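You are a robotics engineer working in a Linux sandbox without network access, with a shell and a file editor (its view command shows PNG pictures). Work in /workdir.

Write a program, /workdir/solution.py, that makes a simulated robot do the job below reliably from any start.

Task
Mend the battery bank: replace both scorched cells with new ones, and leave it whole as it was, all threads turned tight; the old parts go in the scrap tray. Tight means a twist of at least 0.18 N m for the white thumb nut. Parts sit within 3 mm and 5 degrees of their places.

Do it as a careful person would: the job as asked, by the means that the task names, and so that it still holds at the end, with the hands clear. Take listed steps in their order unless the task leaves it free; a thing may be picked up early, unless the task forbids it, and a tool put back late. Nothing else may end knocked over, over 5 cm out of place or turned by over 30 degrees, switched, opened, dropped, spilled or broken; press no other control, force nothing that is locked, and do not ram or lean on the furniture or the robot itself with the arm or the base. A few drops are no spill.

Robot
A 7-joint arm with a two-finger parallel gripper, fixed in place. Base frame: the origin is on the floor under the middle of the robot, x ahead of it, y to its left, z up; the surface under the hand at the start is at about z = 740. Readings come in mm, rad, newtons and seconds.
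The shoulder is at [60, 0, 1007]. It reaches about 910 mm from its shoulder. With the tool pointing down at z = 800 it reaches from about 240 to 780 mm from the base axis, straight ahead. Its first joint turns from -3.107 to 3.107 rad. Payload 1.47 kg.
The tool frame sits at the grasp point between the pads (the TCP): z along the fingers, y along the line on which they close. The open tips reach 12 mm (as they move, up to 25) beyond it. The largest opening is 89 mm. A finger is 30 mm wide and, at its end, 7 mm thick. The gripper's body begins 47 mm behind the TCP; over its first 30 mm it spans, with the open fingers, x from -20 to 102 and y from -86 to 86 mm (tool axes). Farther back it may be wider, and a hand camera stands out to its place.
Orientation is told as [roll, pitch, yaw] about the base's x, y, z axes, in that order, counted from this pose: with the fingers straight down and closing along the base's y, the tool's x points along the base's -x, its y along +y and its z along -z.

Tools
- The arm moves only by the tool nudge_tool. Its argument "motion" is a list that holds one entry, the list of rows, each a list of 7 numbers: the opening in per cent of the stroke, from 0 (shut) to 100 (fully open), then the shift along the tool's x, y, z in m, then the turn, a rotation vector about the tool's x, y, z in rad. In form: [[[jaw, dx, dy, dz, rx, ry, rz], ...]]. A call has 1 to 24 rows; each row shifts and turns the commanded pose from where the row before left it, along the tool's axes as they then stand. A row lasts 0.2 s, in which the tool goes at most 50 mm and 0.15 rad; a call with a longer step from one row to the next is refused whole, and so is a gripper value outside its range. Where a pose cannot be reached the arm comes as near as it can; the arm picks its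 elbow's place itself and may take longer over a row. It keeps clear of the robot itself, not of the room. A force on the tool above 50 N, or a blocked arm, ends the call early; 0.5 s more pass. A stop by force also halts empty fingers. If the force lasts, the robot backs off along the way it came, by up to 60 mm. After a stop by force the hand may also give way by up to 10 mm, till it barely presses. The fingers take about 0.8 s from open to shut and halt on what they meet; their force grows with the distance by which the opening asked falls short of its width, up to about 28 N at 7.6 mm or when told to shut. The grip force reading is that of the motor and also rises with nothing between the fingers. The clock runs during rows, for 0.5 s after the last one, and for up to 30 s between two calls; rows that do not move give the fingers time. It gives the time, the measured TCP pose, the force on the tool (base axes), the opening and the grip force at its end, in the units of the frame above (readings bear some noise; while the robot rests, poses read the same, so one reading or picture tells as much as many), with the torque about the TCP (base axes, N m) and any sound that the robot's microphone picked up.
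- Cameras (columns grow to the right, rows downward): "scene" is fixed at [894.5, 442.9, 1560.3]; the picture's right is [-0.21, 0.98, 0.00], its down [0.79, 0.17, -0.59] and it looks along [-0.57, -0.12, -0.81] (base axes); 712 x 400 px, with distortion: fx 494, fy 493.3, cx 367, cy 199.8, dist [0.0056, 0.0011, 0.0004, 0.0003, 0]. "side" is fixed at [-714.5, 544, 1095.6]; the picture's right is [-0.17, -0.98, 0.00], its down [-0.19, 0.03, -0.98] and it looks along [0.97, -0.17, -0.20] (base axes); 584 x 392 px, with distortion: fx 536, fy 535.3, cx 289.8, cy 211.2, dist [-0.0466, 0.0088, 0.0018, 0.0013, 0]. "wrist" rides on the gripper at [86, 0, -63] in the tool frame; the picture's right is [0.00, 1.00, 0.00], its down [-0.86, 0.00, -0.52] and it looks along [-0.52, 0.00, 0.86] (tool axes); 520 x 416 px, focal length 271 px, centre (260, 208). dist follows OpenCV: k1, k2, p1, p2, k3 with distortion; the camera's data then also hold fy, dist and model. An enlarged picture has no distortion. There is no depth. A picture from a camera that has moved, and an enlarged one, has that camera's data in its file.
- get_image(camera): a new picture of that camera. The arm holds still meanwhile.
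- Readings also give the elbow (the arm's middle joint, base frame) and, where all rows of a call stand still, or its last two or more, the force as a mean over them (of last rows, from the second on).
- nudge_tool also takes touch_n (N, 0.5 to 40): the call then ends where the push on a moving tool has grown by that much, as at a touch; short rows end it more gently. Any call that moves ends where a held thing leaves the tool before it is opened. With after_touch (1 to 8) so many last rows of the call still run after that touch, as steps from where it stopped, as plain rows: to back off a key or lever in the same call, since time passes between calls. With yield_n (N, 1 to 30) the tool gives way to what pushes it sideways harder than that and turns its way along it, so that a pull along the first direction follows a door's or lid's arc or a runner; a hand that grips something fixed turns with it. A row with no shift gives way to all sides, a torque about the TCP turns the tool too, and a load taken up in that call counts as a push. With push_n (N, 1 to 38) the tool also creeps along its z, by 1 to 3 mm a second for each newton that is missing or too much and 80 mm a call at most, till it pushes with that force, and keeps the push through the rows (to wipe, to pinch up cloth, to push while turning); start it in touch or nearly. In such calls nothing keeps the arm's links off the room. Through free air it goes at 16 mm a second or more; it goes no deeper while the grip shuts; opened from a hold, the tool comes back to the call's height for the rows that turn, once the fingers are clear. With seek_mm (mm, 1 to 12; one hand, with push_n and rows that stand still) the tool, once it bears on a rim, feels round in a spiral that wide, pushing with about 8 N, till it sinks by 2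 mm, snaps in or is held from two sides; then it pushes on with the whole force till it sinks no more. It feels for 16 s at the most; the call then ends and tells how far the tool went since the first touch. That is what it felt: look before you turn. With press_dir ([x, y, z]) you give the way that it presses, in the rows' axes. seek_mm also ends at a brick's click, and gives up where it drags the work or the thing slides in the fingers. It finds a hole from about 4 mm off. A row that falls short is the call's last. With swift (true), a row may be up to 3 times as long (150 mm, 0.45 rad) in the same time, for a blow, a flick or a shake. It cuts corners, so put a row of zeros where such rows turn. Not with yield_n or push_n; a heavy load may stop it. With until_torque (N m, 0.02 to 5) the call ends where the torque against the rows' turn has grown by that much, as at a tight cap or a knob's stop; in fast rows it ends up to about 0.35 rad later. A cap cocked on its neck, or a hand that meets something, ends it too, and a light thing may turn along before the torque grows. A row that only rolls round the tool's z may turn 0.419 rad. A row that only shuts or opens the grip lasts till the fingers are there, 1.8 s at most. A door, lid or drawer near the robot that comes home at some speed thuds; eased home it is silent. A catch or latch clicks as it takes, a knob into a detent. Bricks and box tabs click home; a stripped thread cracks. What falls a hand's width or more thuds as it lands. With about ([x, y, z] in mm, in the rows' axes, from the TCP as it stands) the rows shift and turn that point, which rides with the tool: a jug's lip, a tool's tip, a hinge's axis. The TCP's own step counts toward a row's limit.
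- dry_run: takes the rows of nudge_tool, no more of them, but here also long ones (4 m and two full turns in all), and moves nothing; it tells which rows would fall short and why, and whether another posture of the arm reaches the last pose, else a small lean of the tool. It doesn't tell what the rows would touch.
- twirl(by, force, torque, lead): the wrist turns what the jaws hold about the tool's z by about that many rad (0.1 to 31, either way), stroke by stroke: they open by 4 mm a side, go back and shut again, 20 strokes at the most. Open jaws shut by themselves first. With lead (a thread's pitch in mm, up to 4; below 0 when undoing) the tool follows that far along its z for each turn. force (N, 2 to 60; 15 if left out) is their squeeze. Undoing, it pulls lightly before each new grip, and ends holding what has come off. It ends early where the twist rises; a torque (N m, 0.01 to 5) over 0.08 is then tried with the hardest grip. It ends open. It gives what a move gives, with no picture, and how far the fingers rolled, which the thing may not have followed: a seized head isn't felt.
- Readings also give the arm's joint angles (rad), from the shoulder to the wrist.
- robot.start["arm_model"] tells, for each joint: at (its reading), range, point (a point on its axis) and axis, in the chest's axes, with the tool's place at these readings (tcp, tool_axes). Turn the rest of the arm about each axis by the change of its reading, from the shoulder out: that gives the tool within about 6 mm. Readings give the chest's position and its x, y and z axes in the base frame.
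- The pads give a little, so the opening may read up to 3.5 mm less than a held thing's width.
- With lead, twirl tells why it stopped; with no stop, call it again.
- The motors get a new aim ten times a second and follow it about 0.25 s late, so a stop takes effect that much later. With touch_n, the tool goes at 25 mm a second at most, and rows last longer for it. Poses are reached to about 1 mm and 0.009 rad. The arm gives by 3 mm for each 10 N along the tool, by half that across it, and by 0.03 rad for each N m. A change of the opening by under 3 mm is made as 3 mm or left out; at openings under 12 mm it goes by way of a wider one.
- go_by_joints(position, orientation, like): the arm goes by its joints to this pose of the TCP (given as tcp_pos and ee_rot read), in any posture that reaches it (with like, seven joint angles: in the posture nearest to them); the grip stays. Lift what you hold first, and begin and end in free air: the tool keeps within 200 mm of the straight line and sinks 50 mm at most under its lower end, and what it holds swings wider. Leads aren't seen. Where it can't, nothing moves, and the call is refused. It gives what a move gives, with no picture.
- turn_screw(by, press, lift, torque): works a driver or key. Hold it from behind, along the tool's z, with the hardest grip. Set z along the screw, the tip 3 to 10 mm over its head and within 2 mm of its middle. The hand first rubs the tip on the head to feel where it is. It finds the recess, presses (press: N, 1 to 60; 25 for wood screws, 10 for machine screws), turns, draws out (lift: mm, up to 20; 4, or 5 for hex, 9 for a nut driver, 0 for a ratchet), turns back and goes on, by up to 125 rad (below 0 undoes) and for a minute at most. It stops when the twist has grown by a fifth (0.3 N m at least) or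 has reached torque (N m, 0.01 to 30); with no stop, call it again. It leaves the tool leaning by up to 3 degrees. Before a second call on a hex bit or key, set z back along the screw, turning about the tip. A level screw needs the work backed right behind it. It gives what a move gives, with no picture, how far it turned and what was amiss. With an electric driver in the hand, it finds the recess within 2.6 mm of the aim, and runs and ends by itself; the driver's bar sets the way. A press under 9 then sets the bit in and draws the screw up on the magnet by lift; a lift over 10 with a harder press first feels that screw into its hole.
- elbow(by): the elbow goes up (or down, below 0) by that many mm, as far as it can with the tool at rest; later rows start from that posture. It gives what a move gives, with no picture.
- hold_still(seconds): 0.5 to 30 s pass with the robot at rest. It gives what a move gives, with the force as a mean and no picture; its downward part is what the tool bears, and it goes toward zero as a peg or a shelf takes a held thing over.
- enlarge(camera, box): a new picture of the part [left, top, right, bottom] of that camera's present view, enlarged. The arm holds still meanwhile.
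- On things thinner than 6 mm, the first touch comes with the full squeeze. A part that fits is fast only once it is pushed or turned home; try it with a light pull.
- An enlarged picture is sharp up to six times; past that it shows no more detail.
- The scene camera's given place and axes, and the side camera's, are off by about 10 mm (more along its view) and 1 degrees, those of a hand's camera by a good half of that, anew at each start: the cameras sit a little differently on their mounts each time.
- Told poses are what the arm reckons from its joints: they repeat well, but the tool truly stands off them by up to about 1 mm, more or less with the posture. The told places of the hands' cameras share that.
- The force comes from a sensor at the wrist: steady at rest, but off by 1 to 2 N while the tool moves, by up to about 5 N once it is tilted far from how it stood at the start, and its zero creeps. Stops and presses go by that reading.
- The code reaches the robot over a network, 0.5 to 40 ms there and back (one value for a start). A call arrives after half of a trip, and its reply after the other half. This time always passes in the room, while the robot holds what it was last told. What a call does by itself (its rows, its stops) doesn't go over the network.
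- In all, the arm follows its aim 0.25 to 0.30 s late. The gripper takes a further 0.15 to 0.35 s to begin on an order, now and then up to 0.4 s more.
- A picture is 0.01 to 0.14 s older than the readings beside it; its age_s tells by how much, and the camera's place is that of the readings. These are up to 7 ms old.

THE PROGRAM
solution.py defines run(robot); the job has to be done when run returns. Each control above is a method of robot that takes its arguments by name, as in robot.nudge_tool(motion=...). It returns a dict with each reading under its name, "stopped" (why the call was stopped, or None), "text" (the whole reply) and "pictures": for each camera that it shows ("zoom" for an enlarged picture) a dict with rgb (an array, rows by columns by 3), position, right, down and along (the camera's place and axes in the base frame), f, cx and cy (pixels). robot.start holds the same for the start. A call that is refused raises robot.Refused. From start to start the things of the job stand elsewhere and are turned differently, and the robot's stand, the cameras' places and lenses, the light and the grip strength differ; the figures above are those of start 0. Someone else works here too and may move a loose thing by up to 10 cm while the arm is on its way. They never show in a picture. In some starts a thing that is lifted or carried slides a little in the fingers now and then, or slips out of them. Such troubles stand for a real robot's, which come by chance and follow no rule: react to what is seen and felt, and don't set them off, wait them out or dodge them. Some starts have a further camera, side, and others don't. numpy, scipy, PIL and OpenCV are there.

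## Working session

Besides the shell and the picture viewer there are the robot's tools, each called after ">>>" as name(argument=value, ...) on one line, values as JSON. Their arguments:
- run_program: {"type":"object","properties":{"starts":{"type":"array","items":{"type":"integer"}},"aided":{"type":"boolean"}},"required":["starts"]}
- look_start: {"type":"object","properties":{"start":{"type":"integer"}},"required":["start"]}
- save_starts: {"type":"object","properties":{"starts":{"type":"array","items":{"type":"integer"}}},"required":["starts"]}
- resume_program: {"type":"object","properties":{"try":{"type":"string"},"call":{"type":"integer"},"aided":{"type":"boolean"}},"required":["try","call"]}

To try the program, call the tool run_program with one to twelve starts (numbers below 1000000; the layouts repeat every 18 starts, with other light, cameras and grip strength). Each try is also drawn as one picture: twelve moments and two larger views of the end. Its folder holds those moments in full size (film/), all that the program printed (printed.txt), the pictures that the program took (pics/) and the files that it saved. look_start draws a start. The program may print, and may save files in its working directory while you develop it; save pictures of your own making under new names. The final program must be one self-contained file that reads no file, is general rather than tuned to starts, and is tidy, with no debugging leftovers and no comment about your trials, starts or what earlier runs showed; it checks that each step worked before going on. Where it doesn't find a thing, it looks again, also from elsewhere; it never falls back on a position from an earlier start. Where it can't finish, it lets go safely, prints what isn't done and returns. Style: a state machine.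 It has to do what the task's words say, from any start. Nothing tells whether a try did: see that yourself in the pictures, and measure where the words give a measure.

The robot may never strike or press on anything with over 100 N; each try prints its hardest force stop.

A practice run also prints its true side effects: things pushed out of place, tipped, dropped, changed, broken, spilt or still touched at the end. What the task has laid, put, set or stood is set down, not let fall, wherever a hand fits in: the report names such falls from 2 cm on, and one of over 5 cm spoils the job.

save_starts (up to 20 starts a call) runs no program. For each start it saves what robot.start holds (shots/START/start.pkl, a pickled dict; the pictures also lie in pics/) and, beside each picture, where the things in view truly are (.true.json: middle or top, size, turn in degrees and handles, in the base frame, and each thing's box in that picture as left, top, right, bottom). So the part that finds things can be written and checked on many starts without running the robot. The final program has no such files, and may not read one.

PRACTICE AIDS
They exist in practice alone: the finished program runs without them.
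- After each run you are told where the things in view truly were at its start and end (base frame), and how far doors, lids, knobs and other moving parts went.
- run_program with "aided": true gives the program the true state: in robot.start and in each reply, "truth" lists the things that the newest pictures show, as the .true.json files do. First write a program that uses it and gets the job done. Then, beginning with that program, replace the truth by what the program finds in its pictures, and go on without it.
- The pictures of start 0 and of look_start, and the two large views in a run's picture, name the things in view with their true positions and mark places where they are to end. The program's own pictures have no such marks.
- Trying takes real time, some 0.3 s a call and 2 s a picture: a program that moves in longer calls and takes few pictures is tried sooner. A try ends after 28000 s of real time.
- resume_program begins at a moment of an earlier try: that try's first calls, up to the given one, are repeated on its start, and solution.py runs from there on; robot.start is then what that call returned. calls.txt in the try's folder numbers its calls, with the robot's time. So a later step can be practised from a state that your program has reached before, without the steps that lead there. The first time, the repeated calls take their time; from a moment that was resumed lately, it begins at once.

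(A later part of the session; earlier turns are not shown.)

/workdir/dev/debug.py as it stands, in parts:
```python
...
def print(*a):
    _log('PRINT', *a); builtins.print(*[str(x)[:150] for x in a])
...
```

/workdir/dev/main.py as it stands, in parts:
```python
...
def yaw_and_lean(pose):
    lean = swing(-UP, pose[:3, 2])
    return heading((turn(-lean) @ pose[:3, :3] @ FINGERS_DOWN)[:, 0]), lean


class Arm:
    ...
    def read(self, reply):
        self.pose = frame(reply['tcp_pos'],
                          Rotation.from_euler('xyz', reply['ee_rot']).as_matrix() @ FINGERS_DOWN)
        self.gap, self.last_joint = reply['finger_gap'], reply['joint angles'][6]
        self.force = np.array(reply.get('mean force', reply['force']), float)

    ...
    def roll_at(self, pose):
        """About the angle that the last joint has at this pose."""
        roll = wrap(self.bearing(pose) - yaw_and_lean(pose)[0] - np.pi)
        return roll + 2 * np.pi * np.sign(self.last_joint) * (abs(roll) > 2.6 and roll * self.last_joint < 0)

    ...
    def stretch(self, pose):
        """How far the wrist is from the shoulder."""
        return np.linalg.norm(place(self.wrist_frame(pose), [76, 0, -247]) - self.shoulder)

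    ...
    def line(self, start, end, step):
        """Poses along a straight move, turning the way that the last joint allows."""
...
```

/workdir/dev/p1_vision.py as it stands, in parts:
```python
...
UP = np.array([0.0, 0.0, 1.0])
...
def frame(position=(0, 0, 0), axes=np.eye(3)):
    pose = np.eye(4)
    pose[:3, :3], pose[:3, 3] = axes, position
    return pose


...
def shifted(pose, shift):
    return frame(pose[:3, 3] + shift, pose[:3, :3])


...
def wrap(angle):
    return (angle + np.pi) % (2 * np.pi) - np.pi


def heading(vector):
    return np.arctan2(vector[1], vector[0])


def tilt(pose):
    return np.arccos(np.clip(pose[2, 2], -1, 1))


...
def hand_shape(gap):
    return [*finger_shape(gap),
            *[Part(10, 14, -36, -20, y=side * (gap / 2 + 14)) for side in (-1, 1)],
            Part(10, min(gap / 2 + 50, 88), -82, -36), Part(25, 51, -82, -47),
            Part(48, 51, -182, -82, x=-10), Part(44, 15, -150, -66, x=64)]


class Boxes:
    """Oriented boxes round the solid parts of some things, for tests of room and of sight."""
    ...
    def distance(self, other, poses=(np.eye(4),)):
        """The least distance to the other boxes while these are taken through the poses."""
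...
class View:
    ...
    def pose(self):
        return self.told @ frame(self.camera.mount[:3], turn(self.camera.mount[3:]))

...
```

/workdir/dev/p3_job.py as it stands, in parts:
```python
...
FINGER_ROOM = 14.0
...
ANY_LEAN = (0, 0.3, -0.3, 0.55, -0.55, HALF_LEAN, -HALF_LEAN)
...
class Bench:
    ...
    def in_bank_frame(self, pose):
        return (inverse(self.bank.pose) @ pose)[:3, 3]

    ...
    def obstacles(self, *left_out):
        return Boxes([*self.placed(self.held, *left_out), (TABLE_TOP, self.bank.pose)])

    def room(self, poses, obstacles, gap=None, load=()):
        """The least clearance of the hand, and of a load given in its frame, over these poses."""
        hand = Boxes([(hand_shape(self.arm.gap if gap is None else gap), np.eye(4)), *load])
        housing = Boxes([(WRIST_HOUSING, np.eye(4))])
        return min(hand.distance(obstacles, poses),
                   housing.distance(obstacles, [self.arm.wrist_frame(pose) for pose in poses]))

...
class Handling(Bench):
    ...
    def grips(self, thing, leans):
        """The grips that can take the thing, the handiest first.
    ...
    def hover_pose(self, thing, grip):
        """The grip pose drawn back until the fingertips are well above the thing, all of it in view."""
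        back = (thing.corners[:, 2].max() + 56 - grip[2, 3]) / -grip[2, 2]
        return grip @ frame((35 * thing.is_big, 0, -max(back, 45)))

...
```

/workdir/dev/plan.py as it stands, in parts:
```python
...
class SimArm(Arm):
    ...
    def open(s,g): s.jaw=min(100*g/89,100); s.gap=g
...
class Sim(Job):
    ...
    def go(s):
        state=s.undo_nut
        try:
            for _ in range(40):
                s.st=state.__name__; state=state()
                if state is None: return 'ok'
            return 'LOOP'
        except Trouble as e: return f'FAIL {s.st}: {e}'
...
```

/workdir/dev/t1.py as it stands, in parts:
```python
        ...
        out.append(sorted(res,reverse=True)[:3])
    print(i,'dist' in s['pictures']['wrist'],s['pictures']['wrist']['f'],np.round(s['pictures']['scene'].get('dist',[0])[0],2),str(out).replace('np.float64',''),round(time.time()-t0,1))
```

```bash
cd /workdir/dev; sed -n 520,1023p p3_job.py
```

```text
            self.refine(self.bank if thing.carrier is self.bank else thing)
            if apart(known, thing.pose) < 5:
                return thing.pose @ inverse(known) @ grip.pose
        raise Trouble(f'the {thing.name} does not keep its place')

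    def lower_onto(self, thing, grip):
        self.arm.move(shifted(grip, grip[:3, 2] * ((self.arm.aim[:3, 3] - grip[:3, 3]) @ grip[:3, 2])), within=0.9)
        if self.arm.feel(grip[:3, 3] - self.arm.aim[:3, 3], 4.0) and self.arm.miss(grip) > 3:
            raise Trouble(f'the fingers met something on the way to the {thing.name}')

    def close_on(self, thing):
        self.arm.close()
        if abs(self.arm.gap - thing.span) > 3.5:
            thing.lose()
            raise Trouble(f'the fingers missed the {thing.name}')

    def take_up(self, thing):
        """Note that the thing rides in the fingers now, which have centred it."""
        thing.put(thing.pose, self.arm)
        thing.local[1, 3] -= place(thing.local, thing.shape[0].middle)[1]

    def pick(self, thing, leans=(0,), lift=25.0):
        self.lower_onto(thing, self.approach(thing, leans))
        self.close_on(thing)
        self.take_up(thing)
        if self.arm.feel(UP * lift, 6.0):
            self.check_grip()
            raise Trouble(f'the {thing.name} sticks')
        self.check_grip()

    def let_go(self):
        """Open the fingers and draw them back over the thing that they held."""
        thing, grip = self.held, self.arm.aim
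        self.settle(thing, thing.pose)
        self.arm.open(thing.span + FINGER_ROOM)
        self.arm.move(self.hover_pose(thing, grip), 15.0)

    def carry_pose(self, thing, middle, yaw, lean):
        """The tool pose that holds the middle of a thing in the fingers at a point."""
        return tool_pose(middle, yaw, lean) @ frame(-place(thing.local, thing.shape[0].middle))

    def lean_for(self, thing, tipped):
        """The tool's lean at which the axis of a thing in the fingers is tipped so far."""
        axis = thing.local[:3, 2]
        if abs(axis[1]) > 0.7:
            return 0.0
        return min((wrap(np.arctan2(axis[0], -axis[2]) + side * tipped) for side in (1, -1)), key=abs)

    def resting_pose(self, thing, spot, yaw, lean):
        """The tool pose at which a thing in the fingers just rests on a level spot."""
        pose = self.carry_pose(thing, spot, yaw, lean)
        corners = place(pose @ thing.local, thing.hull)
        tips = place(pose, np.vstack([part.corners for part in finger_shape(thing.span)]))
        return shifted(pose, UP * (spot[2] - min(corners[:, 2].min(), tips[:, 2].min() - 1.5)))

    def places(self, thing, spots, postures, room, kept_free=()):
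        """The tool poses, for spots and pairs of yaw and lean, at which a thing can be set down."""
        obstacles, walls = Boxes([*self.placed(self.held), *kept_free]), Boxes(self.walls)
        gap, load = thing.span + FINGER_ROOM, [(thing.shape, thing.local)]
        for spot in spots:
            for yaw, lean in postures:
                pose = self.resting_pose(thing, spot, self.yaw + yaw, lean)
                poses = [shifted(pose, UP * 8), shifted(pose, UP * 70),
                         self.hover_pose(thing.double(pose @ thing.local), pose)]
                if (all(map(self.arm.reaches, [pose, *poses])) and self.room(poses, obstacles, gap, load) > room
                        and self.room(poses, walls, gap) > 8):
                    yield pose

    def parking_pose(self, thing, near, tipped=0.0, yaws=(0,), kept_free=(), suits=lambda pose: True):
        """The tool pose that sets a thing on bare table before the bank, near a point of its frame."""
        spots = sorted(((x, y) for x in range(-300, 361, 15) for y in range(-165, -64, 10)),
                       key=lambda spot: np.hypot(spot[0] - near[0], 2 * (spot[1] - near[1])))
        postures = [(yaw, self.lean_for(thing, tipped)) for yaw in yaws]
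        for room in (14, 7):
            for pose in self.places(thing, (self.at(x, y, 0) for x, y in spots), postures, room, kept_free):
                ring = thing.round_about(pose @ thing.local, 1.6 * room, self.table)
                if self.is_bare(np.linspace(ring.mean(0), ring, 8)).all() and suits(pose @ thing.local):
                    return pose
        raise Trouble(f'there is no room to set the {thing.name} down')

    def set_down(self, pose, floor):
        """Lower the load until it touches a level floor, at about this tool pose, and let go."""
        thing = self.held
        self.travel(shifted(pose, UP * (SLIDE_ROOM + 8)))
        touched = self.arm.feel(-UP * (SLIDE_ROOM + 14))
        self.check_grip()
        if not touched:
            raise Trouble(f'nothing bears the {thing.name} where it was to be set down')
        thing.put(thing.at_rest(thing.pose, floor), self.arm)
        self.let_go()

    def park(self, near=None, **options):
        """Set the load down before the bank, by default at about the x where it is."""
        near = near or (self.in_bank_frame(self.held.pose)[0], -105)
        self.set_down(self.parking_pose(self.held, near, **options), self.table)

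    def make_handy(self, thing):
        """Shift or stand up a round part until it is upright where the hand can take it from above.

        A lying part is taken with the hand leant one way and set down with it leant the other.
        """
        for _ in range(6):
            tipped = np.pi / 2 * round(tilt(thing.pose) / (np.pi / 2))
            handy = self.choose_grip(thing, (HALF_LEAN,) if tipped else (0,)) is not None
            if handy and not tipped:
                return
            self.pick(thing, (HALF_LEAN,) if handy else ANY_LEAN)
            self.refine_held()
            tipped -= np.pi / 2 * handy
            self.park(tipped=tipped, yaws=ANY_YAW, suits=lambda pose: self.choose_grip(
                thing.double(pose), (HALF_LEAN,) if tipped else (0,)) is not None)
        raise Trouble(f'the {thing.name} could not be stood up')

    def insert(self, seat_index, entry, rest):
        """Bring the load over its seat and lower it in. Returns False if it hangs askew."""
        thing = self.held
        for attempt in range(4):
            lookout = self.bank.pose[:3, :3] @ (0, -80 * thing.is_big, entry + SLIDE_ROOM + 10)
            self.travel(shifted(self.seated_pose(seat_index), lookout))
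            self.refine(self.bank)
            self.refine_held()
            goal = self.seated_pose(seat_index)
            if tilt(goal @ frame(axes=FINGERS_DOWN)) > 0.12:
                return False
            self.arm.move(shifted(goal, UP * (entry + 12)), 10.0, within=0.6)
            self.arm.feel(-UP * (entry + 15))
            height = self.height_over(seat_index)
            if rest + 2.5 < height < entry - 4:
                self.arm.feel(-UP * (height + 2), 8.0, step=2.0)
                height = self.height_over(seat_index)
            if height > rest + 2.5:
                self.arm.seek(3 + attempt)
                height = self.height_over(seat_index)
            if height <= rest + 2.5:
                return True
            self.arm.feel(UP * (entry + 8), 8.0)
        raise Trouble(f'the {thing.name} does not go into its place')

    def seated_pose(self, seat_index):
        thing = self.held
        middle = place(self.seats(thing)[seat_index], thing.shape[0].middle)
        return self.carry_pose(thing, middle, self.yaw, self.lean_for(thing, 0.0))

    def height_over(self, seat_index):
        self.check_grip()
        self.refine_held()
        return self.held.pose[2, 3] - self.seats(self.held)[seat_index][2, 3]


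# --------------------------------------------------------------------------------------- job

STROKE = 3.8
LEAD = PITCH * STROKE / (2 * np.pi)
LEAST_TWIST, FULL_TWIST = 0.22, 0.3
LID_PARK = (0, -125)
MOST_TROUBLES = 12


class Job(Handling):
    """The state machine. Each state does one step and returns the state that comes next."""

    def run(self):
        state, troubles = self.locate, 0
        while state is not None:
            try:
                state = state()
            except (Trouble, self.robot.Refused) as trouble:
                troubles += 1
                print(f'{state.__name__}: {trouble}')
                if troubles > MOST_TROUBLES:
                    return self.give_up()
                if state != self.recover:
                    self.interrupted = state
                state = self.recover
        print('The battery bank is mended.')

    # Getting to know the bench

    def lid_in(self, view):
        """The pose and fit quality of the closed bank, as told by its lid in one picture."""
        fits = [match(view, BOLTED_LID, shifted(blob, -UP * 8), [12, 12, 10, 0, 0, 0.05])
                for blob in view.blobs(view.maps[ORANGE] > 0.5, self.table + NUT_SEAT, 3e3, 30e3)]
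        pose, quality = max(fits, key=lambda fit: fit[1], default=(np.eye(4), 0.0))
        return self.facing_robot(shifted(pose, UP * (self.table - pose[2, 3]))), quality

    def locate(self):
        arm = self.arm
        hints = [self.lid_in(View(self.robot.start['pictures']['scene'], Camera())), self.lid_in(self.first_view)]
        stations = [pose for pose, quality in sorted(hints, key=lambda hint: -hint[1]) if quality > 0.3]
        stations += [level(arm.shoulder, arm.bearing(self.first_pose) + side - np.pi / 2) @ frame((0, 560, 0))
                     for side in (0, -0.5, 0.5, -1, 1)]
        for station in stations:
            arm.move(self.overhead(station[:3, 3], heading(station[:3, 0])))
            view = self.look()
            view.learn_colours()
            pose, quality = self.lid_in(view)
            if quality > SURE_FIT:
                self.bank.put(pose)
                self.set_walls(frame((0, 100, 0)), 900, 400)
                for kind in ([self.lid], self.nuts, self.scorched + self.sound):
                    for thing, seat in zip(kind, self.seats(kind[0])):
                        thing.put(seat, self.bank)
                return self.calibrate
        raise Trouble('the battery bank was not found')

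    def calibrate(self):
        """Work out how the wrist camera sits on the hand from several views of the two nuts."""
        sightings = []
        for x, y, z, yaw in ((0, -30, 225, -90), (40, -35, 240, -180), (98, 0, 170, -180), (98, 0, 170, -90),
                             (-98, 0, 170, -90), (-40, -35, 240, 0), (-98, 0, 170, 0)):
            self.travel(self.drawn_in(tool_pose(self.at(x, y, z), self.yaw + np.radians(yaw))))
            leeway = 10.0 if len(sightings) < 4 else 4.0
            for index, nut in enumerate(self.nuts):
                if apart(nut.pose, self.arm.pose) < 160:
                    view = self.look_at(nut, 2.5 * leeway)
                    pose, quality = self.fit(nut, view, nut.pose, [leeway] * 3 + [0, 0, 0])
                    if quality > GOOD_FIT:
                        sightings.append((view, index, view.pixels(place(pose, UP * NUT_HEIGHT))))
            self.solve_mount(sightings, 10.0)
        self.arm.close()
        handle = NUT_SEAT - 8 + LID_HEIGHT + fingertip(0)
        self.travel(tool_pose(self.at(0, 0, handle + 14), self.yaw))
        if not self.arm.feel(-UP * 28, 2.5):
            raise Trouble('the lid was not felt where it was seen')
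        self.table = self.arm.pose[2, 3] - handle
        self.arm.move(shifted(self.arm.aim, UP * 25))
        if len(sightings) < 6 or self.solve_mount(sightings, 0.05) > 0.8:
            raise Trouble('the views of the nuts do not agree')
        return self.look_round

    def solve_mount(self, sightings, height_doubt):
        """Fit the camera's mount and the bank's pose to the sightings. Returns the usual error."""
        def errors(values):
            self.camera.mount = values[:6]
            bank = level(values[6:9], values[9])
            tops = place(bank, [(x, 0, NUT_SEAT + NUT_HEIGHT) for x in STUDS])
            seen = [(view.points(pixel, tops[index, 2]) - tops[index])[:2] for view, index, pixel in sightings]
            return np.concatenate([*seen, values[:3] / 25, values[3:6] / 0.04, (values[6:] - known) / doubt])

        known = np.array([*self.bank.pose[:2, 3], self.table, self.yaw])
        doubt = np.array([200, 200, 4 * height_doubt, 2])
        values = least_squares(errors, [*self.camera.mount, *known], loss='soft_l1', f_scale=0.5,
                               x_scale=[1, 1, 1, 0.01, 0.01, 0.01, 1, 1, 1, 0.01]).x
        self.bank.put(level(values[6:9], values[9]))
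        self.table = values[8]
        return np.median(np.abs(errors(values)[:2 * len(sightings)])) if sightings else np.inf

    def look_round(self):
        self.survey()
        return self.undo_nut

    # Taking the bank apart

    def undo_nut(self):
        nut = next((nut for nut in self.nuts if nut.carrier is self.bank), None)
        if nut is None:
            return self.lift_lid
        self.grip_nut(nut, STROKE / 2)
        for stroke in range(1, 26):
            if self.turn_nut(nut, -STROKE):
                raise Trouble('the hand was stopped while undoing a nut')
            rise = min(stroke * LEAD, THREAD_LENGTH)
            if rise == THREAD_LENGTH:
                self.regrip(nut, -STROKE / 2, rise)
                if self.comes_off():
                    break
            self.regrip(nut, STROKE / 2, rise)
        else:
            raise Trouble('a nut does not come off')
        side = np.sign(self.in_bank_frame(nut.pose)[0])
        nut.put(level(self.arm.pose[:3, 3] - UP * (TIP_CLEARANCE + fingertip(nut.width)), self.yaw), self.arm)
        self.arm.feel(UP * 12, 6.0)
        self.check_grip()
        self.refine_held()
        self.park((150 * side, -85), kept_free=self.room_for_lid())
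        return self.undo_nut

    def grip_nut(self, nut, roll):
        """Take hold of a nut that is on its stud, with the last joint at this roll."""
        self.approach(nut)
        self.confirm(nut, THREAD_LENGTH)
        self.lower_onto(nut, self.nut_grip(nut, roll))
        self.close_on(nut)

    def nut_grip(self, nut, roll, rise=0.0):
        """The tool pose that holds a nut on its stud, the fingertips `rise` above their lowest."""
        height = self.table + NUT_SEAT + rise + TIP_CLEARANCE + fingertip(nut.width)
        return tool_pose([*nut.pose[:2, 3], height], self.arm.bearing(nut.pose) - np.pi - roll)

    def regrip(self, nut, roll, rise=0.0):
        arm, grip = self.arm, self.nut_grip(nut, roll, rise)
        arm.open(nut.width + FINGER_ROOM)
        arm.roll_to(roll)
        if arm.miss(grip) > 1.0:
            arm.move(grip, 4.0, within=1.0)
        self.close_on(nut)

    def turn_nut(self, nut, angle, step=ROW_ROLL, **options):
        """One stroke along the thread. Returns whether it was stopped.

        A nut held off its axis pushes the hand aside as it turns, which tells where the axis is.
        """
        arm = self.arm
        before, unloaded = arm.pose[:3, 3], arm.force
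        stopped = arm.roll(angle, LEAD * np.sign(angle), step, **options)
        if not stopped:
            axis = (before + arm.pose[:3, 3]) / 2 + 0.1 * (arm.force - unloaded)
            nut.put(shifted(nut.pose, (axis - nut.pose[:3, 3]) * (0.6, 0.6, 0)), self.bank)
        return stopped

    def comes_off(self):
        """Pull lightly at the gripped nut; if it is still on its thread, ease it back."""
        arm = self.arm
        start, height, unloaded = arm.aim, arm.pose[2, 3], arm.force[2]
        arm.feel(UP * 7, step=1.5)
        if arm.pose[2, 3] > height + 3.5 and arm.force[2] > unloaded - 2:
            return True
        arm.follow([start])
        return False

    def room_for_lid(self):
        """The lid's shape, placed where it is going to be set down."""
        double = self.lid.double(inverse(self.grips(self.lid, ())[0].pose) @ self.lid.pose)
        return [(LID, self.parking_pose(double, LID_PARK) @ double.local)]

    def lift_lid(self):
        if self.lid.carrier is self.bank:
            self.pick(self.lid, lift=STUD_TIP - LID_SEAT + 8)
            self.park(LID_PARK)
        return self.read_cells

    def read_cells(self):
        """Tell the scorched cells from the sound ones by how blue their sides are."""
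        for y, yaw in ((30, -90), (-60, -45), (10, -135)):
            self.travel(self.drawn_in(tool_pose(self.at(0, y, 175), self.yaw + np.radians(yaw))))
            view = self.look(np.array([self.at(x, 0, z) for x in (-95, 95) for z in (30, 105)]))
            blueness = []
            for seat in self.seats(self.spares[0]):
                toward = heading(view.pose[:3, 3] - seat[:3, 3])
                side = seat[:3, 3] + np.array([(9 * np.cos(a), 9 * np.sin(a), z) for z in range(26, 52, 2)
                                               for a in toward + np.linspace(-0.7, 0.7, 7)])
                blueness.append(view.sample(BLUE, view.pixels(side)).mean())
            order = np.argsort(blueness)
            if blueness[order[2]] - blueness[order[1]] > 0.3:
                for cell, slot in zip(self.scorched + self.sound, order):
                    cell.put(self.seats(cell)[slot], self.bank)
                return self.scrap_cell
        raise Trouble('the two scorched cells cannot be told from the rest')

    def scrap_cell(self):
        cell = next((cell for cell in self.scorched if cell.carrier is not self.tray and cell.local is not None), None)
        if cell is None:
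            return self.fit_cell
        self.pick(cell, (0,) if cell.carrier is self.bank else ANY_LEAN, lift=SOCKET_RIM - SOCKET_FLOOR + 6)
        self.travel(shifted(self.tray_pose(), UP * 50))
        self.refine(self.tray, 6.0)
        self.refine_held()
        self.set_down(self.tray_pose(), self.table + TRAY_FLOOR)
        self.refine(cell)
        return self.scrap_cell

    def tray_pose(self):
        """The tool pose that sets the load in the tray; it leans only where the arm needs it to."""
        cell = self.held
        spots = sorted((place(self.tray.pose, [x, y, TRAY_FLOOR]) for x in range(-36, 37, 12) for y in (-20, 0, 20)),
                       key=lambda spot: np.linalg.norm(spot - self.arm.shoulder))
        lean = self.lean_for(cell, np.pi / 2 * round(tilt(cell.pose) / (np.pi / 2)))
        for postures in ([(yaw, lean) for yaw in np.radians([0, -90, -45, -180])],
                         [(-np.pi / 2, lean) for lean in (0.15, 0.3, 0.55)]):
            for pose in self.places(cell, spots, postures, 5):
                return pose
        raise Trouble('there is no room in the tray')

    # Putting it together again

    def fit_cell(self):
        loose = [cell for cell in self.spares if cell.carrier is not self.bank]
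        if not loose:
            return self.close_lid
        cell = min(loose, key=lambda cell: apart(cell.pose, frame(self.arm.shoulder)))
        self.make_handy(cell)
        self.pick(cell)
        self.mount(SOCKET_RIM - SOCKET_FLOOR)
        return self.fit_cell

    def mount(self, entry, rest=0.0):
        """Put the load into the nearest free seat; if it hangs askew, set it aside instead.

        It begins to mate at `entry` above its seat and comes to rest at `rest` above it.
        """
        thing = self.held
        seat = min(self.free_seats(thing), key=lambda seat: apart(seat, thing.pose))
        index = int(np.argmin([apart(seat, other) for other in self.seats(thing)]))
        if self.insert(index, entry, rest):
            self.let_go()
            self.refine(self.bank, 6.0)
            self.confirm(thing, rest)
        else:
            self.park()

    def confirm(self, thing, rest=0.0):
        """Look whether a part sits in its place in the bank, at most `rest` above its seat."""
        seat = min(self.seats(thing), key=lambda seat: apart(seat, thing.pose))
        guess = shifted(seat, UP * np.clip(thing.pose[2, 3] - seat[2, 3], 0, rest))
        pose, quality = self.fit(thing, self.look_at(thing, 12), guess, [0.7, 0.7, 4, 0.01, 0.01, 0.005])
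        rise = pose[2, 3] - seat[2, 3]
        if quality < GOOD_FIT or max(apart(pose, seat), rise - rest) > 3.5:
            thing.lose()
            raise Trouble(f'the {thing.name} does not sit in its place')
        thing.put(shifted(seat, [*(pose - seat)[:2, 3], np.clip(rise, 0, rest)]), self.bank)

    def close_lid(self):
        if self.lid.carrier is not self.bank:
            self.pick(self.lid)
            self.mount(STUD_TIP - LID_SEAT)
            return self.close_lid
        return self.fit_nut

    def fit_nut(self):
        arm = self.arm
        nut = next((nut for nut in self.nuts if not nut.tight), None)
        if nut is None:
            return self.finish
        if nut.carrier is not self.bank:
            self.make_handy(nut)
            self.pick(nut)
            self.mount(STUD_TIP - NUT_SEAT, THREAD_LENGTH)
            return self.fit_nut
        self.grip_nut(nut, -STROKE / 2)
        self.run_down(nut)
        self.tighten(nut)
        arm.open(nut.width + FINGER_ROOM)
        arm.move(self.hover_pose(nut, arm.aim), 15.0)
        self.confirm(nut)
        nut.tight = True
        return self.fit_nut

    def run_down(self, nut):
        """Turn a nut down its stud until it bears on the lid."""
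        rise = self.in_bank_frame(nut.pose)[2] - NUT_SEAT
        for stroke in range(1, 26):
            nearly_home = stroke * LEAD > rise - 2 * PITCH
            if self.turn_nut(nut, STROKE, 0.17 if nearly_home else ROW_ROLL, until_torque=0.12):
                return
            self.regrip(nut, -STROKE / 2)
        raise Trouble('a nut does not take to its thread')

    def tighten(self, nut):
        """Twist a nut home from a fresh, relaxed grip, and then a little more for good measure."""
        self.regrip(nut, -1.2)
        if not self.arm.roll(1.4, step=0.06, until_torque=LEAST_TWIST):
            raise Trouble('a nut does not get tight')
        self.regrip(nut, -0.6)
        self.arm.roll(0.6, step=0.04, until_torque=FULL_TWIST)

    def finish(self):
        """Look over the bench once more and leave the hand high above it."""
        self.survey()
        if any(cell.local is None for cell in self.scorched):
            raise Trouble('a scorched cell is nowhere to be seen')
        return None if all(cell.carrier is self.tray for cell in self.scorched) else self.scrap_cell

    # When something goes wrong

    def free_hand(self):
        """Get the hand empty and out from among the things."""
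        arm, thing = self.arm, self.held
        if thing is not None and arm.gap < thing.span - 5:
            thing.lose()
        elif thing is not None:
            arm.feel(UP * 25, 8.0)
            try:
                self.park(tipped=tilt(thing.pose), yaws=ANY_YAW)
            except Trouble:
                arm.feel(-UP * (arm.pose[2, 3] - self.table))
                thing.lose()
        if arm.jaw == 0:
            arm.open(arm.gap + FINGER_ROOM)
        if arm.pose[2, 3] < self.table + 165:
            arm.feel(-arm.aim[:3, 2] * 45, 8.0)

    def recover(self):
        self.free_hand()
        if self.interrupted not in (self.locate, self.calibrate):
            self.survey()
            return self.interrupted
        self.arm.move(shifted(self.arm.aim, UP * max(self.table + 200 - self.arm.aim[2, 3], 0)))
        return self.locate

    def give_up(self):
        try:
            self.free_hand()
        except (Trouble, self.robot.Refused) as trouble:
            print(f'give_up: {trouble}')
        undone = [f'{text} ({count})' for text, count in (
            ('scorched cells not in the tray', sum(cell.carrier is not self.tray for cell in self.scorched)),
            ('new cells not in the bank', sum(cell.carrier is not self.bank for cell in self.spares)),
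            ('lid not on', int(self.lid.carrier is not self.bank)),
            ('nuts not tightened', sum(not nut.tight for nut in self.nuts))) if count]
        print('The job is not finished: ' + (', '.join(undone) or 'the last check failed') + '.')


def run(robot):
    Job(robot).run()
```

```bash
cd /workdir/dev; cat debug.py; echo ------; cat plan.py; echo -----; cat t10.py; echo ----; cat rp.py; cat x_res.py
```

```text
# ---- practice logging only
import builtins, time, pickle, traceback, sys
_LOG = open('log.txt', 'w')
def _log(*a): builtins.print(*a, file=_LOG, flush=True)
def print(*a):
    _log('PRINT', *a); builtins.print(*[str(x)[:150] for x in a])
_S = {'n': 0, 'truth': [], 'clock': 0, 'job': None, 'pics': 0}
_NAMES = {'battery bank': 'battery bank case', 'scrap tray': 'scrap tray', 'lid': 'orange contact lid', 'thumb nut': 'white thumb nut', 'new cell': 'blue cell', 'sound cell': 'blue cell', 'scorched cell': 'scorched cell', 'cell holder': 'cell holder'}
def _r(v, d=1): return str(np.round(np.asarray(v, float), d).tolist()).replace(' ', '')
class _Robot:
    def __init__(s, r): s._r = r; s.start = r.start; s.Refused = r.Refused
    def __getattr__(s, name):
        def f(**k):
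            r = getattr(s._r, name)(**k); _S['n'] += 1
            if r.get('truth'): _S['truth'] = r['truth']
            if 'tcp_pos' in r:
                _S['clock'] = r['clock']; j = _S['job']; p = np.array(r['tcp_pos'], float)
                if j is not None and j.bank.local is not None: p = place(inverse(j.bank.pose), p)
                kk = ' '.join(f'{a}={b}' for a, b in k.items() if a != 'motion')
                extra = [l for l in r['text'].split('\n') if not l.startswith(('clock', 'tcp', 'ee_', 'force', 'moment', 'finger_gap', 'grip', 'chest', 'elbow', 'joint', 'mean', 'stopped'))]
                _log(f"  #{_S['n']} t{r['clock']:.0f} n{len(k['motion'][0]) if 'motion' in k else name} {kk} p{_r(p)} q7 {r['joint angles'][6]:.2f} F{_r(r['force'])} Mz{r['moment'][2]:.2f} gap{r['finger_gap']}", (r['stopped'] or '').replace('the force on the tool changed by as much as was asked', 'TOUCH').split('; the commanded')[0].split(': ', 1)[-1][:110], '|'.join(extra)[:200])
            return r
        return f
_fit = Bench.fit
def _fit2(self, thing, view, guess, spread, **options):
    pose, q = _fit(self, thing, view, guess, spread, **options); views = [view]; pivot = options
    caller = sys._getframe(1).f_code.co_name
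    if caller == 'fit_at_rest': caller = sys._getframe(2).f_code.co_name
    if caller in ('doubt', '<listcomp>') or caller == 'fits' and (q < 0.25 or view.focal < 272): return pose, q
    zs = np.concatenate([p.corners[:, 2] for p in thing.shape]); mid = place(pose, [0, 0, 32.5 if 'cell' in thing.name else (zs.min() + zs.max()) / 2])
    ts = [t for t in _S['truth'] if t['name'] == _NAMES[thing.name] and 'centre' in t]
    e = ''
    if ts:
        t = min(ts, key=lambda t: np.linalg.norm(t['centre'] - mid)); e = f"ERR{_r((mid - t['centre']) @ self.bank.pose[:3, :3])} ttilt {t['tilt']}"
        if thing in (self.bank, self.lid): e += f" dyaw {np.degrees(wrap(2 * (heading(pose[:3, 0]) - np.radians(t['yaw'])))) / 2:.1f}"
    if caller != 'calibrate' or q < 0.7: _log(f" FIT#{_S['n']} {caller} {thing.name} q{q:.2f} at{_r(self.in_bank_frame(pose))} tilt{np.degrees(tilt(pose)):.1f} d{_r((pose - guess)[:3, 3] @ self.bank.pose[:3, :3])} {e}")
    shape = self.bank_shape() if thing is self.bank else thing.shape
    riders = [p for p in self.parts if p.carrier is thing]
    others = self.placed(thing, *riders) + [(p.shape, guess @ p.local) for p in riders]
    pk = lambda sh: [p.__dict__ for p in sh]
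    _FITS.append(dict(n=_S['n'], caller=caller, name=thing.name, views=[(v.n, v.told, v.focal, v.centre, [(pk(s), p) for s, p in v.fingers]) for v in views], cam=dict(self.camera.__dict__), shape=pk(shape), guess=guess, spread=spread, pivot=pivot, others=[(pk(s), p) for s, p in others], pose=pose, q=q, truth=ts))
    return pose, q
_FITS = []
Bench.fit = _fit2
_vinit = View.__init__
def _vinit2(self, *a, **k):
    _vinit(self, *a, **k); self.n = _S['n']
View.__init__ = _vinit2
def _wrap(cls, name):
    f = getattr(cls, name)
    def g(self, *a, **k):
        if name != 'solve_mount': _log(f"{name} #{_S['n']} t{_S['clock']:.0f}", *[x.name for x in a if isinstance(x, Thing)])
        if name in _STATES and name not in ('locate', 'calibrate', 'recover'): _dump(self, name)
        r = f(self, *a, **k)
        if name == 'solve_mount' and a[1] < 1: _log('  mount', _r(self.camera.mount, 3), 'table %.1f' % self.table, 'res', r, 'cast', _r(self.camera.cast, 2), 'light %.0f' % np.exp(self.camera.wood_light))
        return r
    g.__name__ = name; setattr(cls, name, g)
_STATES = 'locate calibrate look_round undo_nut lift_lid read_cells scrap_cell fit_cell close_lid fit_nut finish recover'.split()
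_DUMPS = {}; RESUME = None
def _all(j): return [j.bank, j.tray, *j.parts, j.holder, j.arm]
def _dump(j, name):
    A = _all(j)
    _DUMPS[_S['n']] = dict(state=name, things=[(None if t.carrier is None else A.index(t.carrier), t.local, t.last_pose, t.tight) for t in A[:-1]], walls=[([p.__dict__ for p in sh], at) for sh, at in j.walls], cam=dict(j.camera.__dict__), table=j.table, aim=j.arm.aim, jaw=j.arm.jaw,
        over=[dict(rgb=v.rgb, f=v.focal, cx=v.centre[0] + .5, cy=v.centre[1] + .5, position=v.told[:3, 3], right=v.told[:3, 0], down=v.told[:3, 1], along=v.told[:3, 2]) for v in j.overviews])
def _restore(j, run, n):
    d = pickle.load(open(f'/workdir/runs/{run}/dumps.pkl', 'rb'))[n]; A = _all(j); _S['n'] = n
    for t, (c, t.local, t.last_pose, t.tight) in zip(A, d['things']): t.carrier = None if c is None else A[c]
    j.camera.__dict__.update(d['cam']); j.table = d['table']; j.arm.aim = d['aim']; j.arm.jaw = d['jaw']; j.overviews = [View(p, j.camera) for p in d['over']]
    def mk(v): p = Part.__new__(Part); p.__dict__.update(v); return p
    j.walls = [([mk(p) for p in sh], at) for sh, at in d['walls']]
    return d['state']
for _n in _STATES + 'solve_mount pick park insert set_down make_handy run_down tighten survey'.split(): _wrap(Job, _n)
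def run(robot):
    t = time.time()
    job = _S['job'] = None
    try:
        rb = _Robot(robot)
        if RESUME:
            s0 = pickle.load(open(f"/workdir/runs/{RESUME[0]}/start.pkl", 'rb')); now = rb.start; rb.start = s0
        else: pickle.dump({k: v for k, v in robot.start.items()}, open('start.pkl', 'wb'))
        job = _S['job'] = Job(rb)
        if RESUME:
            pickle.dump(s0, open('start.pkl', 'wb')); job.arm.read(robot.hold_still(seconds=0.5)); st = _restore(job, *RESUME[:2]); _S['n'] += 1
            job.locate = getattr(job, RESUME[2] if len(RESUME) > 2 else st)
            job.locate, first = Job.locate.__get__(job), job.locate; job.first_state = first
        job.run()
    except Exception:
        _log(traceback.format_exc()); builtins.print(traceback.format_exc()[-600:])
    finally:
        pickle.dump(_FITS, open('fits.pkl', 'wb')); pickle.dump(_DUMPS, open('dumps.pkl', 'wb'))
        _log('real', time.time() - t, 'sim', _S['clock'])
------
"""Kinematic rehearsal of the planning, with perfect sight."""
exec(open('/workdir/dev/main.py').read())
import pickle,sys,time,builtins
LAY=pickle.load(open('/workdir/dev/layouts.pkl','rb'))
LEAF={1:(-50,164,0),4:(-10,176,-.03),5:(-120,190,.15),6:(-70,130,-.15),7:(45,155,-.03),8:(-80,235,-.1),9:(-10,155,.32),10:(-20,158,-.07),11:(-120,190,.14),12:(-35,165,-.14),14:(65,140,-.22),16:(-45,120,.07),17:(-50,240,0),3:(0,200,0),15:(0,190,0)}
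class R:
    class Refused(Exception): pass
    def __init__(s,st): s.start=st
class SimArm(Arm):
    def follow(s,poses,**o):
        for p in poses:
            j=s.job; s.aim=s.pose=p; s.last_joint=s.roll_at(p); j.path+=1
            if j.bank.local is not None:
                if s.stretch(p)>649 or abs(s.last_joint)>2.7: j.notes.add(f'REACH {[f.name for f in __import__("traceback").extract_stack()][-5:-1]} {s.stretch(p):.0f} {s.last_joint:.1f}')
                if j.held is not None: j.high=max(j.high,j.held.corners[:,2].min()-740)
    def feel(s,shift,force=3,step=4):
        j=s.job; t=j.held; shift=np.asarray(shift,float)
        if t is not None and shift[2]<0:
            seat=[q for q in j.seats(t) if apart(q,t.pose)<2]
            floor=seat[0][2,3]+6*(t in j.nuts) if seat else 744 if j.is_in_tray(t,shifted(t.pose,UP*(750-t.corners[:,2].min()))) else 740
            d=t.corners[:,2].min()-floor
            if d<-shift[2]: s.follow([shifted(s.aim,-UP*d)]); return True
        s.follow(s.line(s.aim,shifted(s.aim,shift),10)); return False
    def open(s,g): s.jaw=min(100*g/89,100); s.gap=g
    def close(s): s.jaw=0
class Sim(Job):
    def __init__(s,i,seed):
        st,sh,B,sp,tr=LAY[i]; Job.__init__(s,R(st)); s.arm.__class__=SimArm; s.arm.job=s; s.notes=set(); s.path=0; s.high=0; s.st=''; s.picks=[]
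        rg=np.random.default_rng(seed*100+i); s.bank.put(B); x,y,a=LEAF.get(i,(0,170,0)); s.set_walls(level((x,y,0),a),235,490); s.leaf=level((x,y,0),a)
        for kind in ([s.lid],s.nuts): 
            for t,q in zip(kind,s.seats(kind[0])): t.put(q,s.bank)
        for t,k in zip(s.scorched+s.sound,(1,4,0,2,3,5)): t.put(s.seats(t)[k],s.bank)
        s.tray.put(tr[0] if tr else B@frame((-220,0,0)))
        for t,p in zip(s.spares,sp): t.put(frame([*p[:2],740]))
        s.holder.put(B@frame((220,0,0)))
        if seed:
            for t in [s.spares[rg.integers(2)]]+[s.tray]*(rg.random()<.3):
                old=t.pose
                for _ in range(1000):
                    a=rg.uniform(0,7); p=shifted(old,rg.uniform(30,100)*np.array([np.cos(a),np.sin(a),0]))
                    if t is not s.tray and seed%2==0: p=t.at_rest(p@frame(axes=turn(UP*rg.uniform(0,7))@turn([0,1.57,0])),740)
                    if t is not s.tray and seed>=100:
                        p=t.at_rest(B@level((rg.uniform(-130,300),rg.uniform(-110,60),0),rg.choice([0,1.57,3.14,-1.57])+rg.normal(0,.1))@frame(axes=turn([0,1.57,0])),740)
                        if Boxes([(t.shape,p)]).distance(Boxes(s.placed(t)))>5: continue
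                    if Boxes([(t.shape,p)]).distance(Boxes(s.placed(t)+s.walls))>(20 if seed%2 else .3) and place(inverse(B)@p,t.hull)[:,1].min()>-195: t.put(p); break
        s.seen=[(t.shape,t.pose) for t in (s.bank,s.tray,*s.spares)]
        s.desc=[(np.round(s.in_bank_frame(t.pose)[:2]).astype(int).tolist(),round(float(tilt(t.pose)),1)) for t in (*s.spares,s.tray)]
        s.arm.follow([s.overhead(s.at(170,10,0),s.yaw)]); s.arm.gap=89
    def is_bare(s,P):
        L=place(inverse(s.bank.pose),P); ok=(L[...,1]>-200)&(L[...,0]<498)
        for shape,pose in s.seen:
            q=place(inverse(pose),P+UP*5)-shape[0].middle; ok&=~(np.abs(q)<shape[0].half+3).all(-1)
        return ok
    def is_still_there(s,*a): return True
    def refine_held(s): pass
    def survey(s): s.travel(s.overhead(s.at(-110,10,0),s.yaw)); s.travel(s.overhead(s.at(170,10,0),s.yaw))
    def read_cells(s):
        s.travel(s.drawn_in(tool_pose(s.at(0,30,175),s.yaw-np.pi/2))); return s.scrap_cell
    def confirm(s,t,rest=0): t.put(t.pose,s.bank)
    def close_on(s,t): s.arm.jaw=0; s.arm.gap=t.span; s.picks.append('%d/'%t.span+'%.1f'%np.linalg.norm(yaw_and_lean(s.arm.pose)[1]) if t in s.spares else '')
    def turn_nut(s,nut,angle,step=0,**o): s.arm.roll(angle); return bool(o)
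    def tighten(s,n): pass
    def go(s):
        state=s.undo_nut
        try:
            for _ in range(40):
                s.st=state.__name__; state=state()
                if state is None: return 'ok'
            return 'LOOP'
        except Trouble as e: return f'FAIL {s.st}: {e}'
if __name__=='__main__':
    seeds=[int(a) for a in sys.argv[1].split(',')]; L=[int(a) for a in sys.argv[2].split(',')] if len(sys.argv)>2 else range(18)
    for seed in seeds:
        for i in L:
            t=time.time(); j=Sim(i,seed); r=j.go()
            if r!='ok' or j.notes or len(seeds)==1: builtins.print(seed,i,r,j.desc,' '.join(j.picks).split(),sorted(j.notes)[:2],'high%.0f'%j.high,'%.0fs'%(time.time()-t),flush=True)
-----
exec(open('/workdir/dev/plan.py').read().split("if __name__")[0])
for seed,i in [tuple(map(int,a.split(':'))) for a in sys.argv[1:]]:
    j=Sim(i,seed); r=j.go(); t=[t for t in j.spares if tilt(t.pose)>1][0]
    print(seed,i,r,j.in_bank_frame(t.pose).round(),'d',round(np.degrees(wrap(heading(t.pose[:3,2])-j.yaw))))
    for g in j.grip_poses(t,(0,.3,.55,HALF_LEAN)):
        h=j.hover_pose(t,g); P=j.arm.line(h,g,15.)
        print('   lean%.1f q7 %.1f'%(np.linalg.norm(yaw_and_lean(g)[1]),j.arm.roll_at(g)),[round(j.arm.stretch(p)) for p in (g,h,shifted(g,UP*125))],'room %.1f walls %.1f'%(j.room(P,j.obstacles(t),32),j.room(P,Boxes(j.walls),32)))
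----
exec(open('/workdir/dev/vt.py').read())
import os,sys
def mk(sh):
    out=[]
    for d in sh:
        p=Part.__new__(Part); p.__dict__.update(d); out.append(p)
    return out
def load(run):
    F=pickle.load(open(f'/workdir/runs/{run}/fits.pkl','rb'))
    for f in F:
        f['run']=run; f['shape']=mk(f['shape']); f['others']=[(mk(s),p) for s,p in f['others']]
    return F
import functools
@functools.cache
def index(run):
    out=[]
    for x in glob.glob(f'/workdir/runs/{run}/pics/*.json'):
        if x.endswith(('zoom.json','wrist.json')):
            d=json.load(open(x)); out.append((x[:-5],np.array(d['position']),d['f'],np.array([d['cx'],d['cy']]),int(os.path.basename(x).split('_')[0])))
    return out
def views(f):
    cam=Camera(); cam.__dict__.update(f['cam']); out=[]
    for n,told,focal,centre,fing in f['views']:
        g=min(index(f['run']),key=lambda e:np.abs(e[1]-told[:3,3]).sum()+abs(e[2]-focal)+np.abs(e[3]-.5-centre).sum()+1e-4*abs(e[4]-n*1.2))[0]
        out.append(View(loadpic(g),cam,[(mk(s),p) for s,p in fing]))
    return out
def show(fs,cols=4,sc=1,raw=False):
    ims=[]
    for f in fs:
        v=views(f)[-1]; im=draw(v,[] if raw else [(f['shape'],f['pose'],f['others'])],sc)
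        cv2.putText(im,f"{f['run'][4:]} #{f['n']} {f['name']} q{f['q']:.2f}",(3,14),0,.5,(255,255,0)); ims.append(im)
    save(ims,cols)
if __name__=='__main__' and len(sys.argv)>1:
    fs=[]
    for a in sys.argv[1:]:
        run,ns=a.split(':'); F=load(run)
        for n in ns.split(','): fs.append(max((f for f in F if f['n']==int(n)),key=lambda f:f['q']))
    show(fs,min(len(fs),3),raw=bool(os.environ.get('RAW')))
MOST_TROUBLES=1
RESUME=('017_start0',272)
```

```bash
cd /workdir/dev; cat > t10.py <<'EOF'
exec(open('/workdir/dev/plan.py').read().split("if __name__")[0])
for seed,i in [tuple(map(int,a.split(':'))) for a in sys.argv[1:]]:
    j=Sim(i,seed); r=j.go(); t=[t for t in j.spares if tilt(t.pose)>1][0]
    print(seed,i,r,j.in_bank_frame(t.pose@frame((0,0,32))).round(),'d',round(np.degrees(wrap(heading(t.pose[:3,2])-j.yaw))))
    out=[]
    for g in j.grips(t,ANY_LEAN):
        h=j.hover_pose(t,g.pose); P=j.arm.line(h,g.pose,15.)
        gap=g.span+FINGER_ROOM; ob=j.obstacles(t)
        parts=[round(Boxes([([p],np.eye(4))]).distance(ob,P),1) for p in hand_shape(gap)]
        out.append((j.room(P,ob,gap),'   span %d lean%.1f q7 %.1f'%(g.span,np.linalg.norm(yaw_and_lean(g.pose)[1]),j.arm.roll_at(g.pose)),[round(j.arm.stretch(p)) for p in (g.pose,h,shifted(g.pose,UP*125))],'walls %.1f'%(j.room(P,Boxes(j.walls),gap)),parts))
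    for o in sorted(out,key=lambda o:-o[0])[:4]: print('%.1f'%o[0],*o[1:])
EOF
timeout 550 python3 plan.py 100,102 2>&1 | cut -c1-200
```

```text
100 3 FAIL fit_cell: the hand cannot get at the new cell [([82, 45], 1.6), ([162, 124], 0.0), ([-220, 0], 0.0)] [] [] high134 1s
100 4 FAIL fit_cell: the hand cannot get at the new cell [([129, -27], 1.6), ([310, 37], 0.0), ([-191, 35], 0.0)] [] [] high134 1s
100 6 FAIL fit_cell: the hand cannot get at the new cell [([-72, -56], 1.6), ([226, -47], 0.0), ([-220, -1], 0.0)] [] [] high134 1s
100 9 FAIL fit_cell: the hand cannot get at the new cell [([237, -139], 0.0), ([128, -13], 1.6), ([-220, 0], 0.0)] ['18/0.0'] [] high134 1s
100 13 FAIL fit_cell: the hand cannot get at the new cell [([104, -51], 1.6), ([54, -98], 0.0), ([-220, 0], 0.0)] ['18/0.0'] [] high134 1s
102 0 FAIL fit_cell: the hand cannot get at the new cell [([151, 50], 0.0), ([131, 37], 1.6), ([-250, 13], 0.0)] [] [] high134 1s
102 1 FAIL fit_cell: the hand cannot get at the new cell [([-127, 23], 1.6), ([-42, 85], 0.0), ([-204, 35], 0.0)] [] [] high134 1s
102 14 FAIL fit_cell: the hand cannot get at the new cell [([60, 51], 1.6), ([301, 14], 0.0), ([-220, -1], 0.0)] ['18/0.0'] [] high134 1s
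102 17 FAIL fit_cell: the hand cannot get at the new cell [([-127, 30], 1.6), ([-44, 175], 0.0), ([-318, 6], 0.0)] [] [] high134 1s
```

```bash
cd /workdir/dev; python3 t10.py 100:3 100:4 100:6 100:9 100:13 102:0 102:1 102:17 2>&1 | sed 's/np.float64//g' | cut -c1-220
```

```text
100 3 FAIL fit_cell: the hand cannot get at the new cell [78. 77.  9.] d 97
3.1    span 18 lean0.0 q7 -0.2 [694, 696, 707] walls 52.7 [(3.1), (15.9), (3.1), (18.1), (21.9), (27.3), (19.9), (28.2), (17.5), (64.2)]
3.1    span 18 lean0.0 q7 -0.2 [705, 707, 717] walls 42.9 [(3.1), (18.1), (3.1), (18.1), (30.4), (35.2), (13.2), (28.2), (19.9), (64.2)]
3.1    span 18 lean0.0 q7 -0.2 [683, 685, 696] walls 62.4 [(3.1), (5.1), (3.1), (11.0), (21.9), (21.9), (30.7), (26.1), (6.6), (64.2)]
3.1    span 18 lean0.0 q7 -0.2 [715, 717, 727] walls 33.1 [(3.1), (18.1), (3.1), (18.1), (41.2), (35.2), (13.2), (28.2), (25.7), (65.3)]
100 4 FAIL fit_cell: the hand cannot get at the new cell [127.   4.   9.] d 94
0.6    span 64 lean0.8 q7 -1.7 [543, 563, 546] walls 72.5 [(0.7), (12.3), (0.6), (12.3), (18.8), (29.3), (27.3), (22.3), (23.7), (30.7)]
-1.9    span 64 lean0.6 q7 -1.7 [520, 531, 530] walls 91.6 [(-1.9), (7.6), (0.4), (7.6), (23.6), (28.0), (31.3), (26.9), (37.1), (10.8)]
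-1.9    span 64 lean0.6 q7 1.4 [520, 531, 530] walls 91.6 [(0.4), (7.6), (-1.9), (7.6), (28.0), (23.6), (31.3), (26.9), (26.8), (6.6)]
-2.7    span 64 lean0.3 q7 1.4 [501, 507, 516] walls 94.4 [(0.3), (2.3), (-2.7), (2.3), (22.7), (22.7), (19.4), (10.9), (9.2), (36.5)]
100 6 FAIL fit_cell: the hand cannot get at the new cell [-40. -55.   9.] d 1
3.3    span 64 lean0.0 q7 -3.0 [425, 428, 443] walls 150.6 [(5.3), (5.2), (6.4), (6.8), (15.8), (15.8), (27.8), (22.8), (3.3), (61.8)]
0.3    span 64 lean0.0 q7 0.1 [425, 428, 443] walls 107.7 [(6.4), (6.8), (5.3), (5.2), (15.8), (15.8), (27.8), (22.8), (15.8), (0.3)]
-1.9    span 64 lean0.8 q7 0.1 [299, 239, 275] walls 152.9 [(-0.5), (13.0), (-1.9), (13.0), (26.7), (29.8), (29.8), (16.3), (32.5), (49.9)]
-2.8    span 64 lean0.0 q7 -3.0 [433, 436, 451] walls 143.5 [(-2.7), (-2.8), (-1.2), (-1.2), (15.8), (15.8), (27.8), (20.8), (3.2), (60.4)]
100 9 FAIL fit_cell: the hand cannot get at the new cell [127.  19.   9.] d 91
-1.0    span 64 lean0.8 q7 -1.7 [481, 500, 484] walls 70.6 [(-1.0), (14.0), (4.9), (15.5), (21.6), (33.8), (28.0), (22.3), (23.7), (30.9)]
-3.5    span 64 lean0.0 q7 -1.7 [434, 437, 452] walls 103.8 [(5.8), (5.8), (6.4), (16.4), (15.8), (16.5), (21.5), (6.5), (-3.5), (-2.2)]
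-4.0    span 64 lean0.6 q7 1.5 [460, 470, 471] walls 110.4 [(5.5), (16.4), (-4.0), (8.9), (29.3), (23.6), (36.4), (29.9), (27.0), (6.6)]
-4.0    span 64 lean0.6 q7 -1.6 [460, 470, 471] walls 110.4 [(-4.0), (8.9), (5.5), (16.4), (23.6), (29.3), (36.4), (29.9), (40.1), (11.0)]
100 13 FAIL fit_cell: the hand cannot get at the new cell [ 72. -55.   9.] d -174
-1.7    span 64 lean0.0 q7 -3.2 [419, 422, 437] walls 197.6 [(0.8), (0.8), (6.4), (9.3), (15.8), (15.8), (31.8), (22.8), (-1.7), (61.8)]
-2.2    span 64 lean0.0 q7 -0.1 [419, 422, 437] walls 149.1 [(6.4), (9.3), (0.8), (0.8), (15.8), (15.8), (31.8), (22.8), (15.0), (-2.2)]
-4.0    span 64 lean0.8 q7 -0.1 [293, 232, 267] walls 196.8 [(2.1), (12.7), (-4.0), (8.0), (31.4), (18.8), (28.3), (21.4), (21.7), (46.3)]
-4.0    span 64 lean0.8 q7 -3.2 [293, 232, 267] walls 196.8 [(-4.0), (8.0), (2.1), (12.7), (18.8), (31.4), (28.3), (21.4), (31.8), (-3.0)]
102 0 FAIL fit_cell: the hand cannot get at the new cell [129.   5.   9.] d -93
-9.0    span 64 lean0.0 q7 -1.7 [492, 495, 508] walls 93.7 [(-9.0), (-4.6), (-1.1), (-1.1), (15.8), (4.4), (4.4), (-8.6), (-6.2), (-5.9)]
-9.0    span 64 lean0.0 q7 1.5 [492, 495, 508] walls 93.7 [(-1.1), (-1.1), (-9.0), (-4.6), (4.4), (15.8), (4.4), (-8.6), (-6.2), (23.8)]
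-9.1    span 64 lean0.0 q7 1.5 [493, 496, 509] walls 94.1 [(-7.6), (-9.1), (-3.6), (-3.6), (-3.6), (15.8), (-3.6), (-0.6), (-6.2), (23.8)]
-10.0    span 18 lean0.0 q7 -0.1 [514, 517, 531] walls 71.5 [(-10.0), (-7.9), (-3.0), (-3.0), (4.5), (2.5), (2.5), (-3.0), (-0.1), (29.9)]
102 1 FAIL fit_cell: the hand cannot get at the new cell [-128.   55.    9.] d 93
-0.9    span 18 lean0.0 q7 -3.1 [551, 553, 566] walls 74.7 [(3.1), (9.6), (-0.9), (1.0), (21.9), (17.9), (9.9), (14.5), (22.0), (6.2)]
-0.9    span 18 lean0.0 q7 0.1 [551, 553, 566] walls 30.3 [(-0.9), (1.0), (3.1), (9.6), (17.9), (21.9), (9.9), (14.5), (6.4), (59.8)]
-1.1    span 18 lean0.3 q7 -3.1 [630, 646, 647] walls 51.0 [(2.9), (10.4), (-1.1), (1.0), (25.1), (17.3), (8.8), (23.8), (43.6), (10.6)]
-1.1    span 18 lean0.3 q7 0.1 [630, 646, 647] walls 0.9 [(-1.1), (1.0), (2.9), (10.4), (17.3), (25.1), (8.8), (23.8), (32.4), (58.8)]
102 17 FAIL fit_cell: the hand cannot get at the new cell [-128.   -1.    9.] d -92
-1.2    span 64 lean0.8 q7 1.9 [667, 691, 670] walls 157.2 [(-1.2), (13.8), (-0.3), (13.0), (33.8), (18.8), (30.1), (34.2), (10.2), (31.1)]
-4.8    span 64 lean0.6 q7 1.9 [639, 653, 648] walls 160.4 [(-4.8), (8.7), (-0.9), (8.7), (29.1), (23.6), (35.8), (29.7), (39.9), (11.1)]
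-4.8    span 64 lean0.3 q7 -1.3 [612, 620, 625] walls 162.6 [(-0.9), (2.9), (-4.8), (2.9), (23.3), (23.3), (23.8), (13.7), (9.4), (16.7)]
-6.2    span 64 lean0.0 q7 -1.3 [586, 588, 599] walls 163.3 [(-0.9), (-0.9), (-3.3), (-3.3), (15.8), (15.8), (13.7), (-1.3), (-6.2), (37.1)]
```

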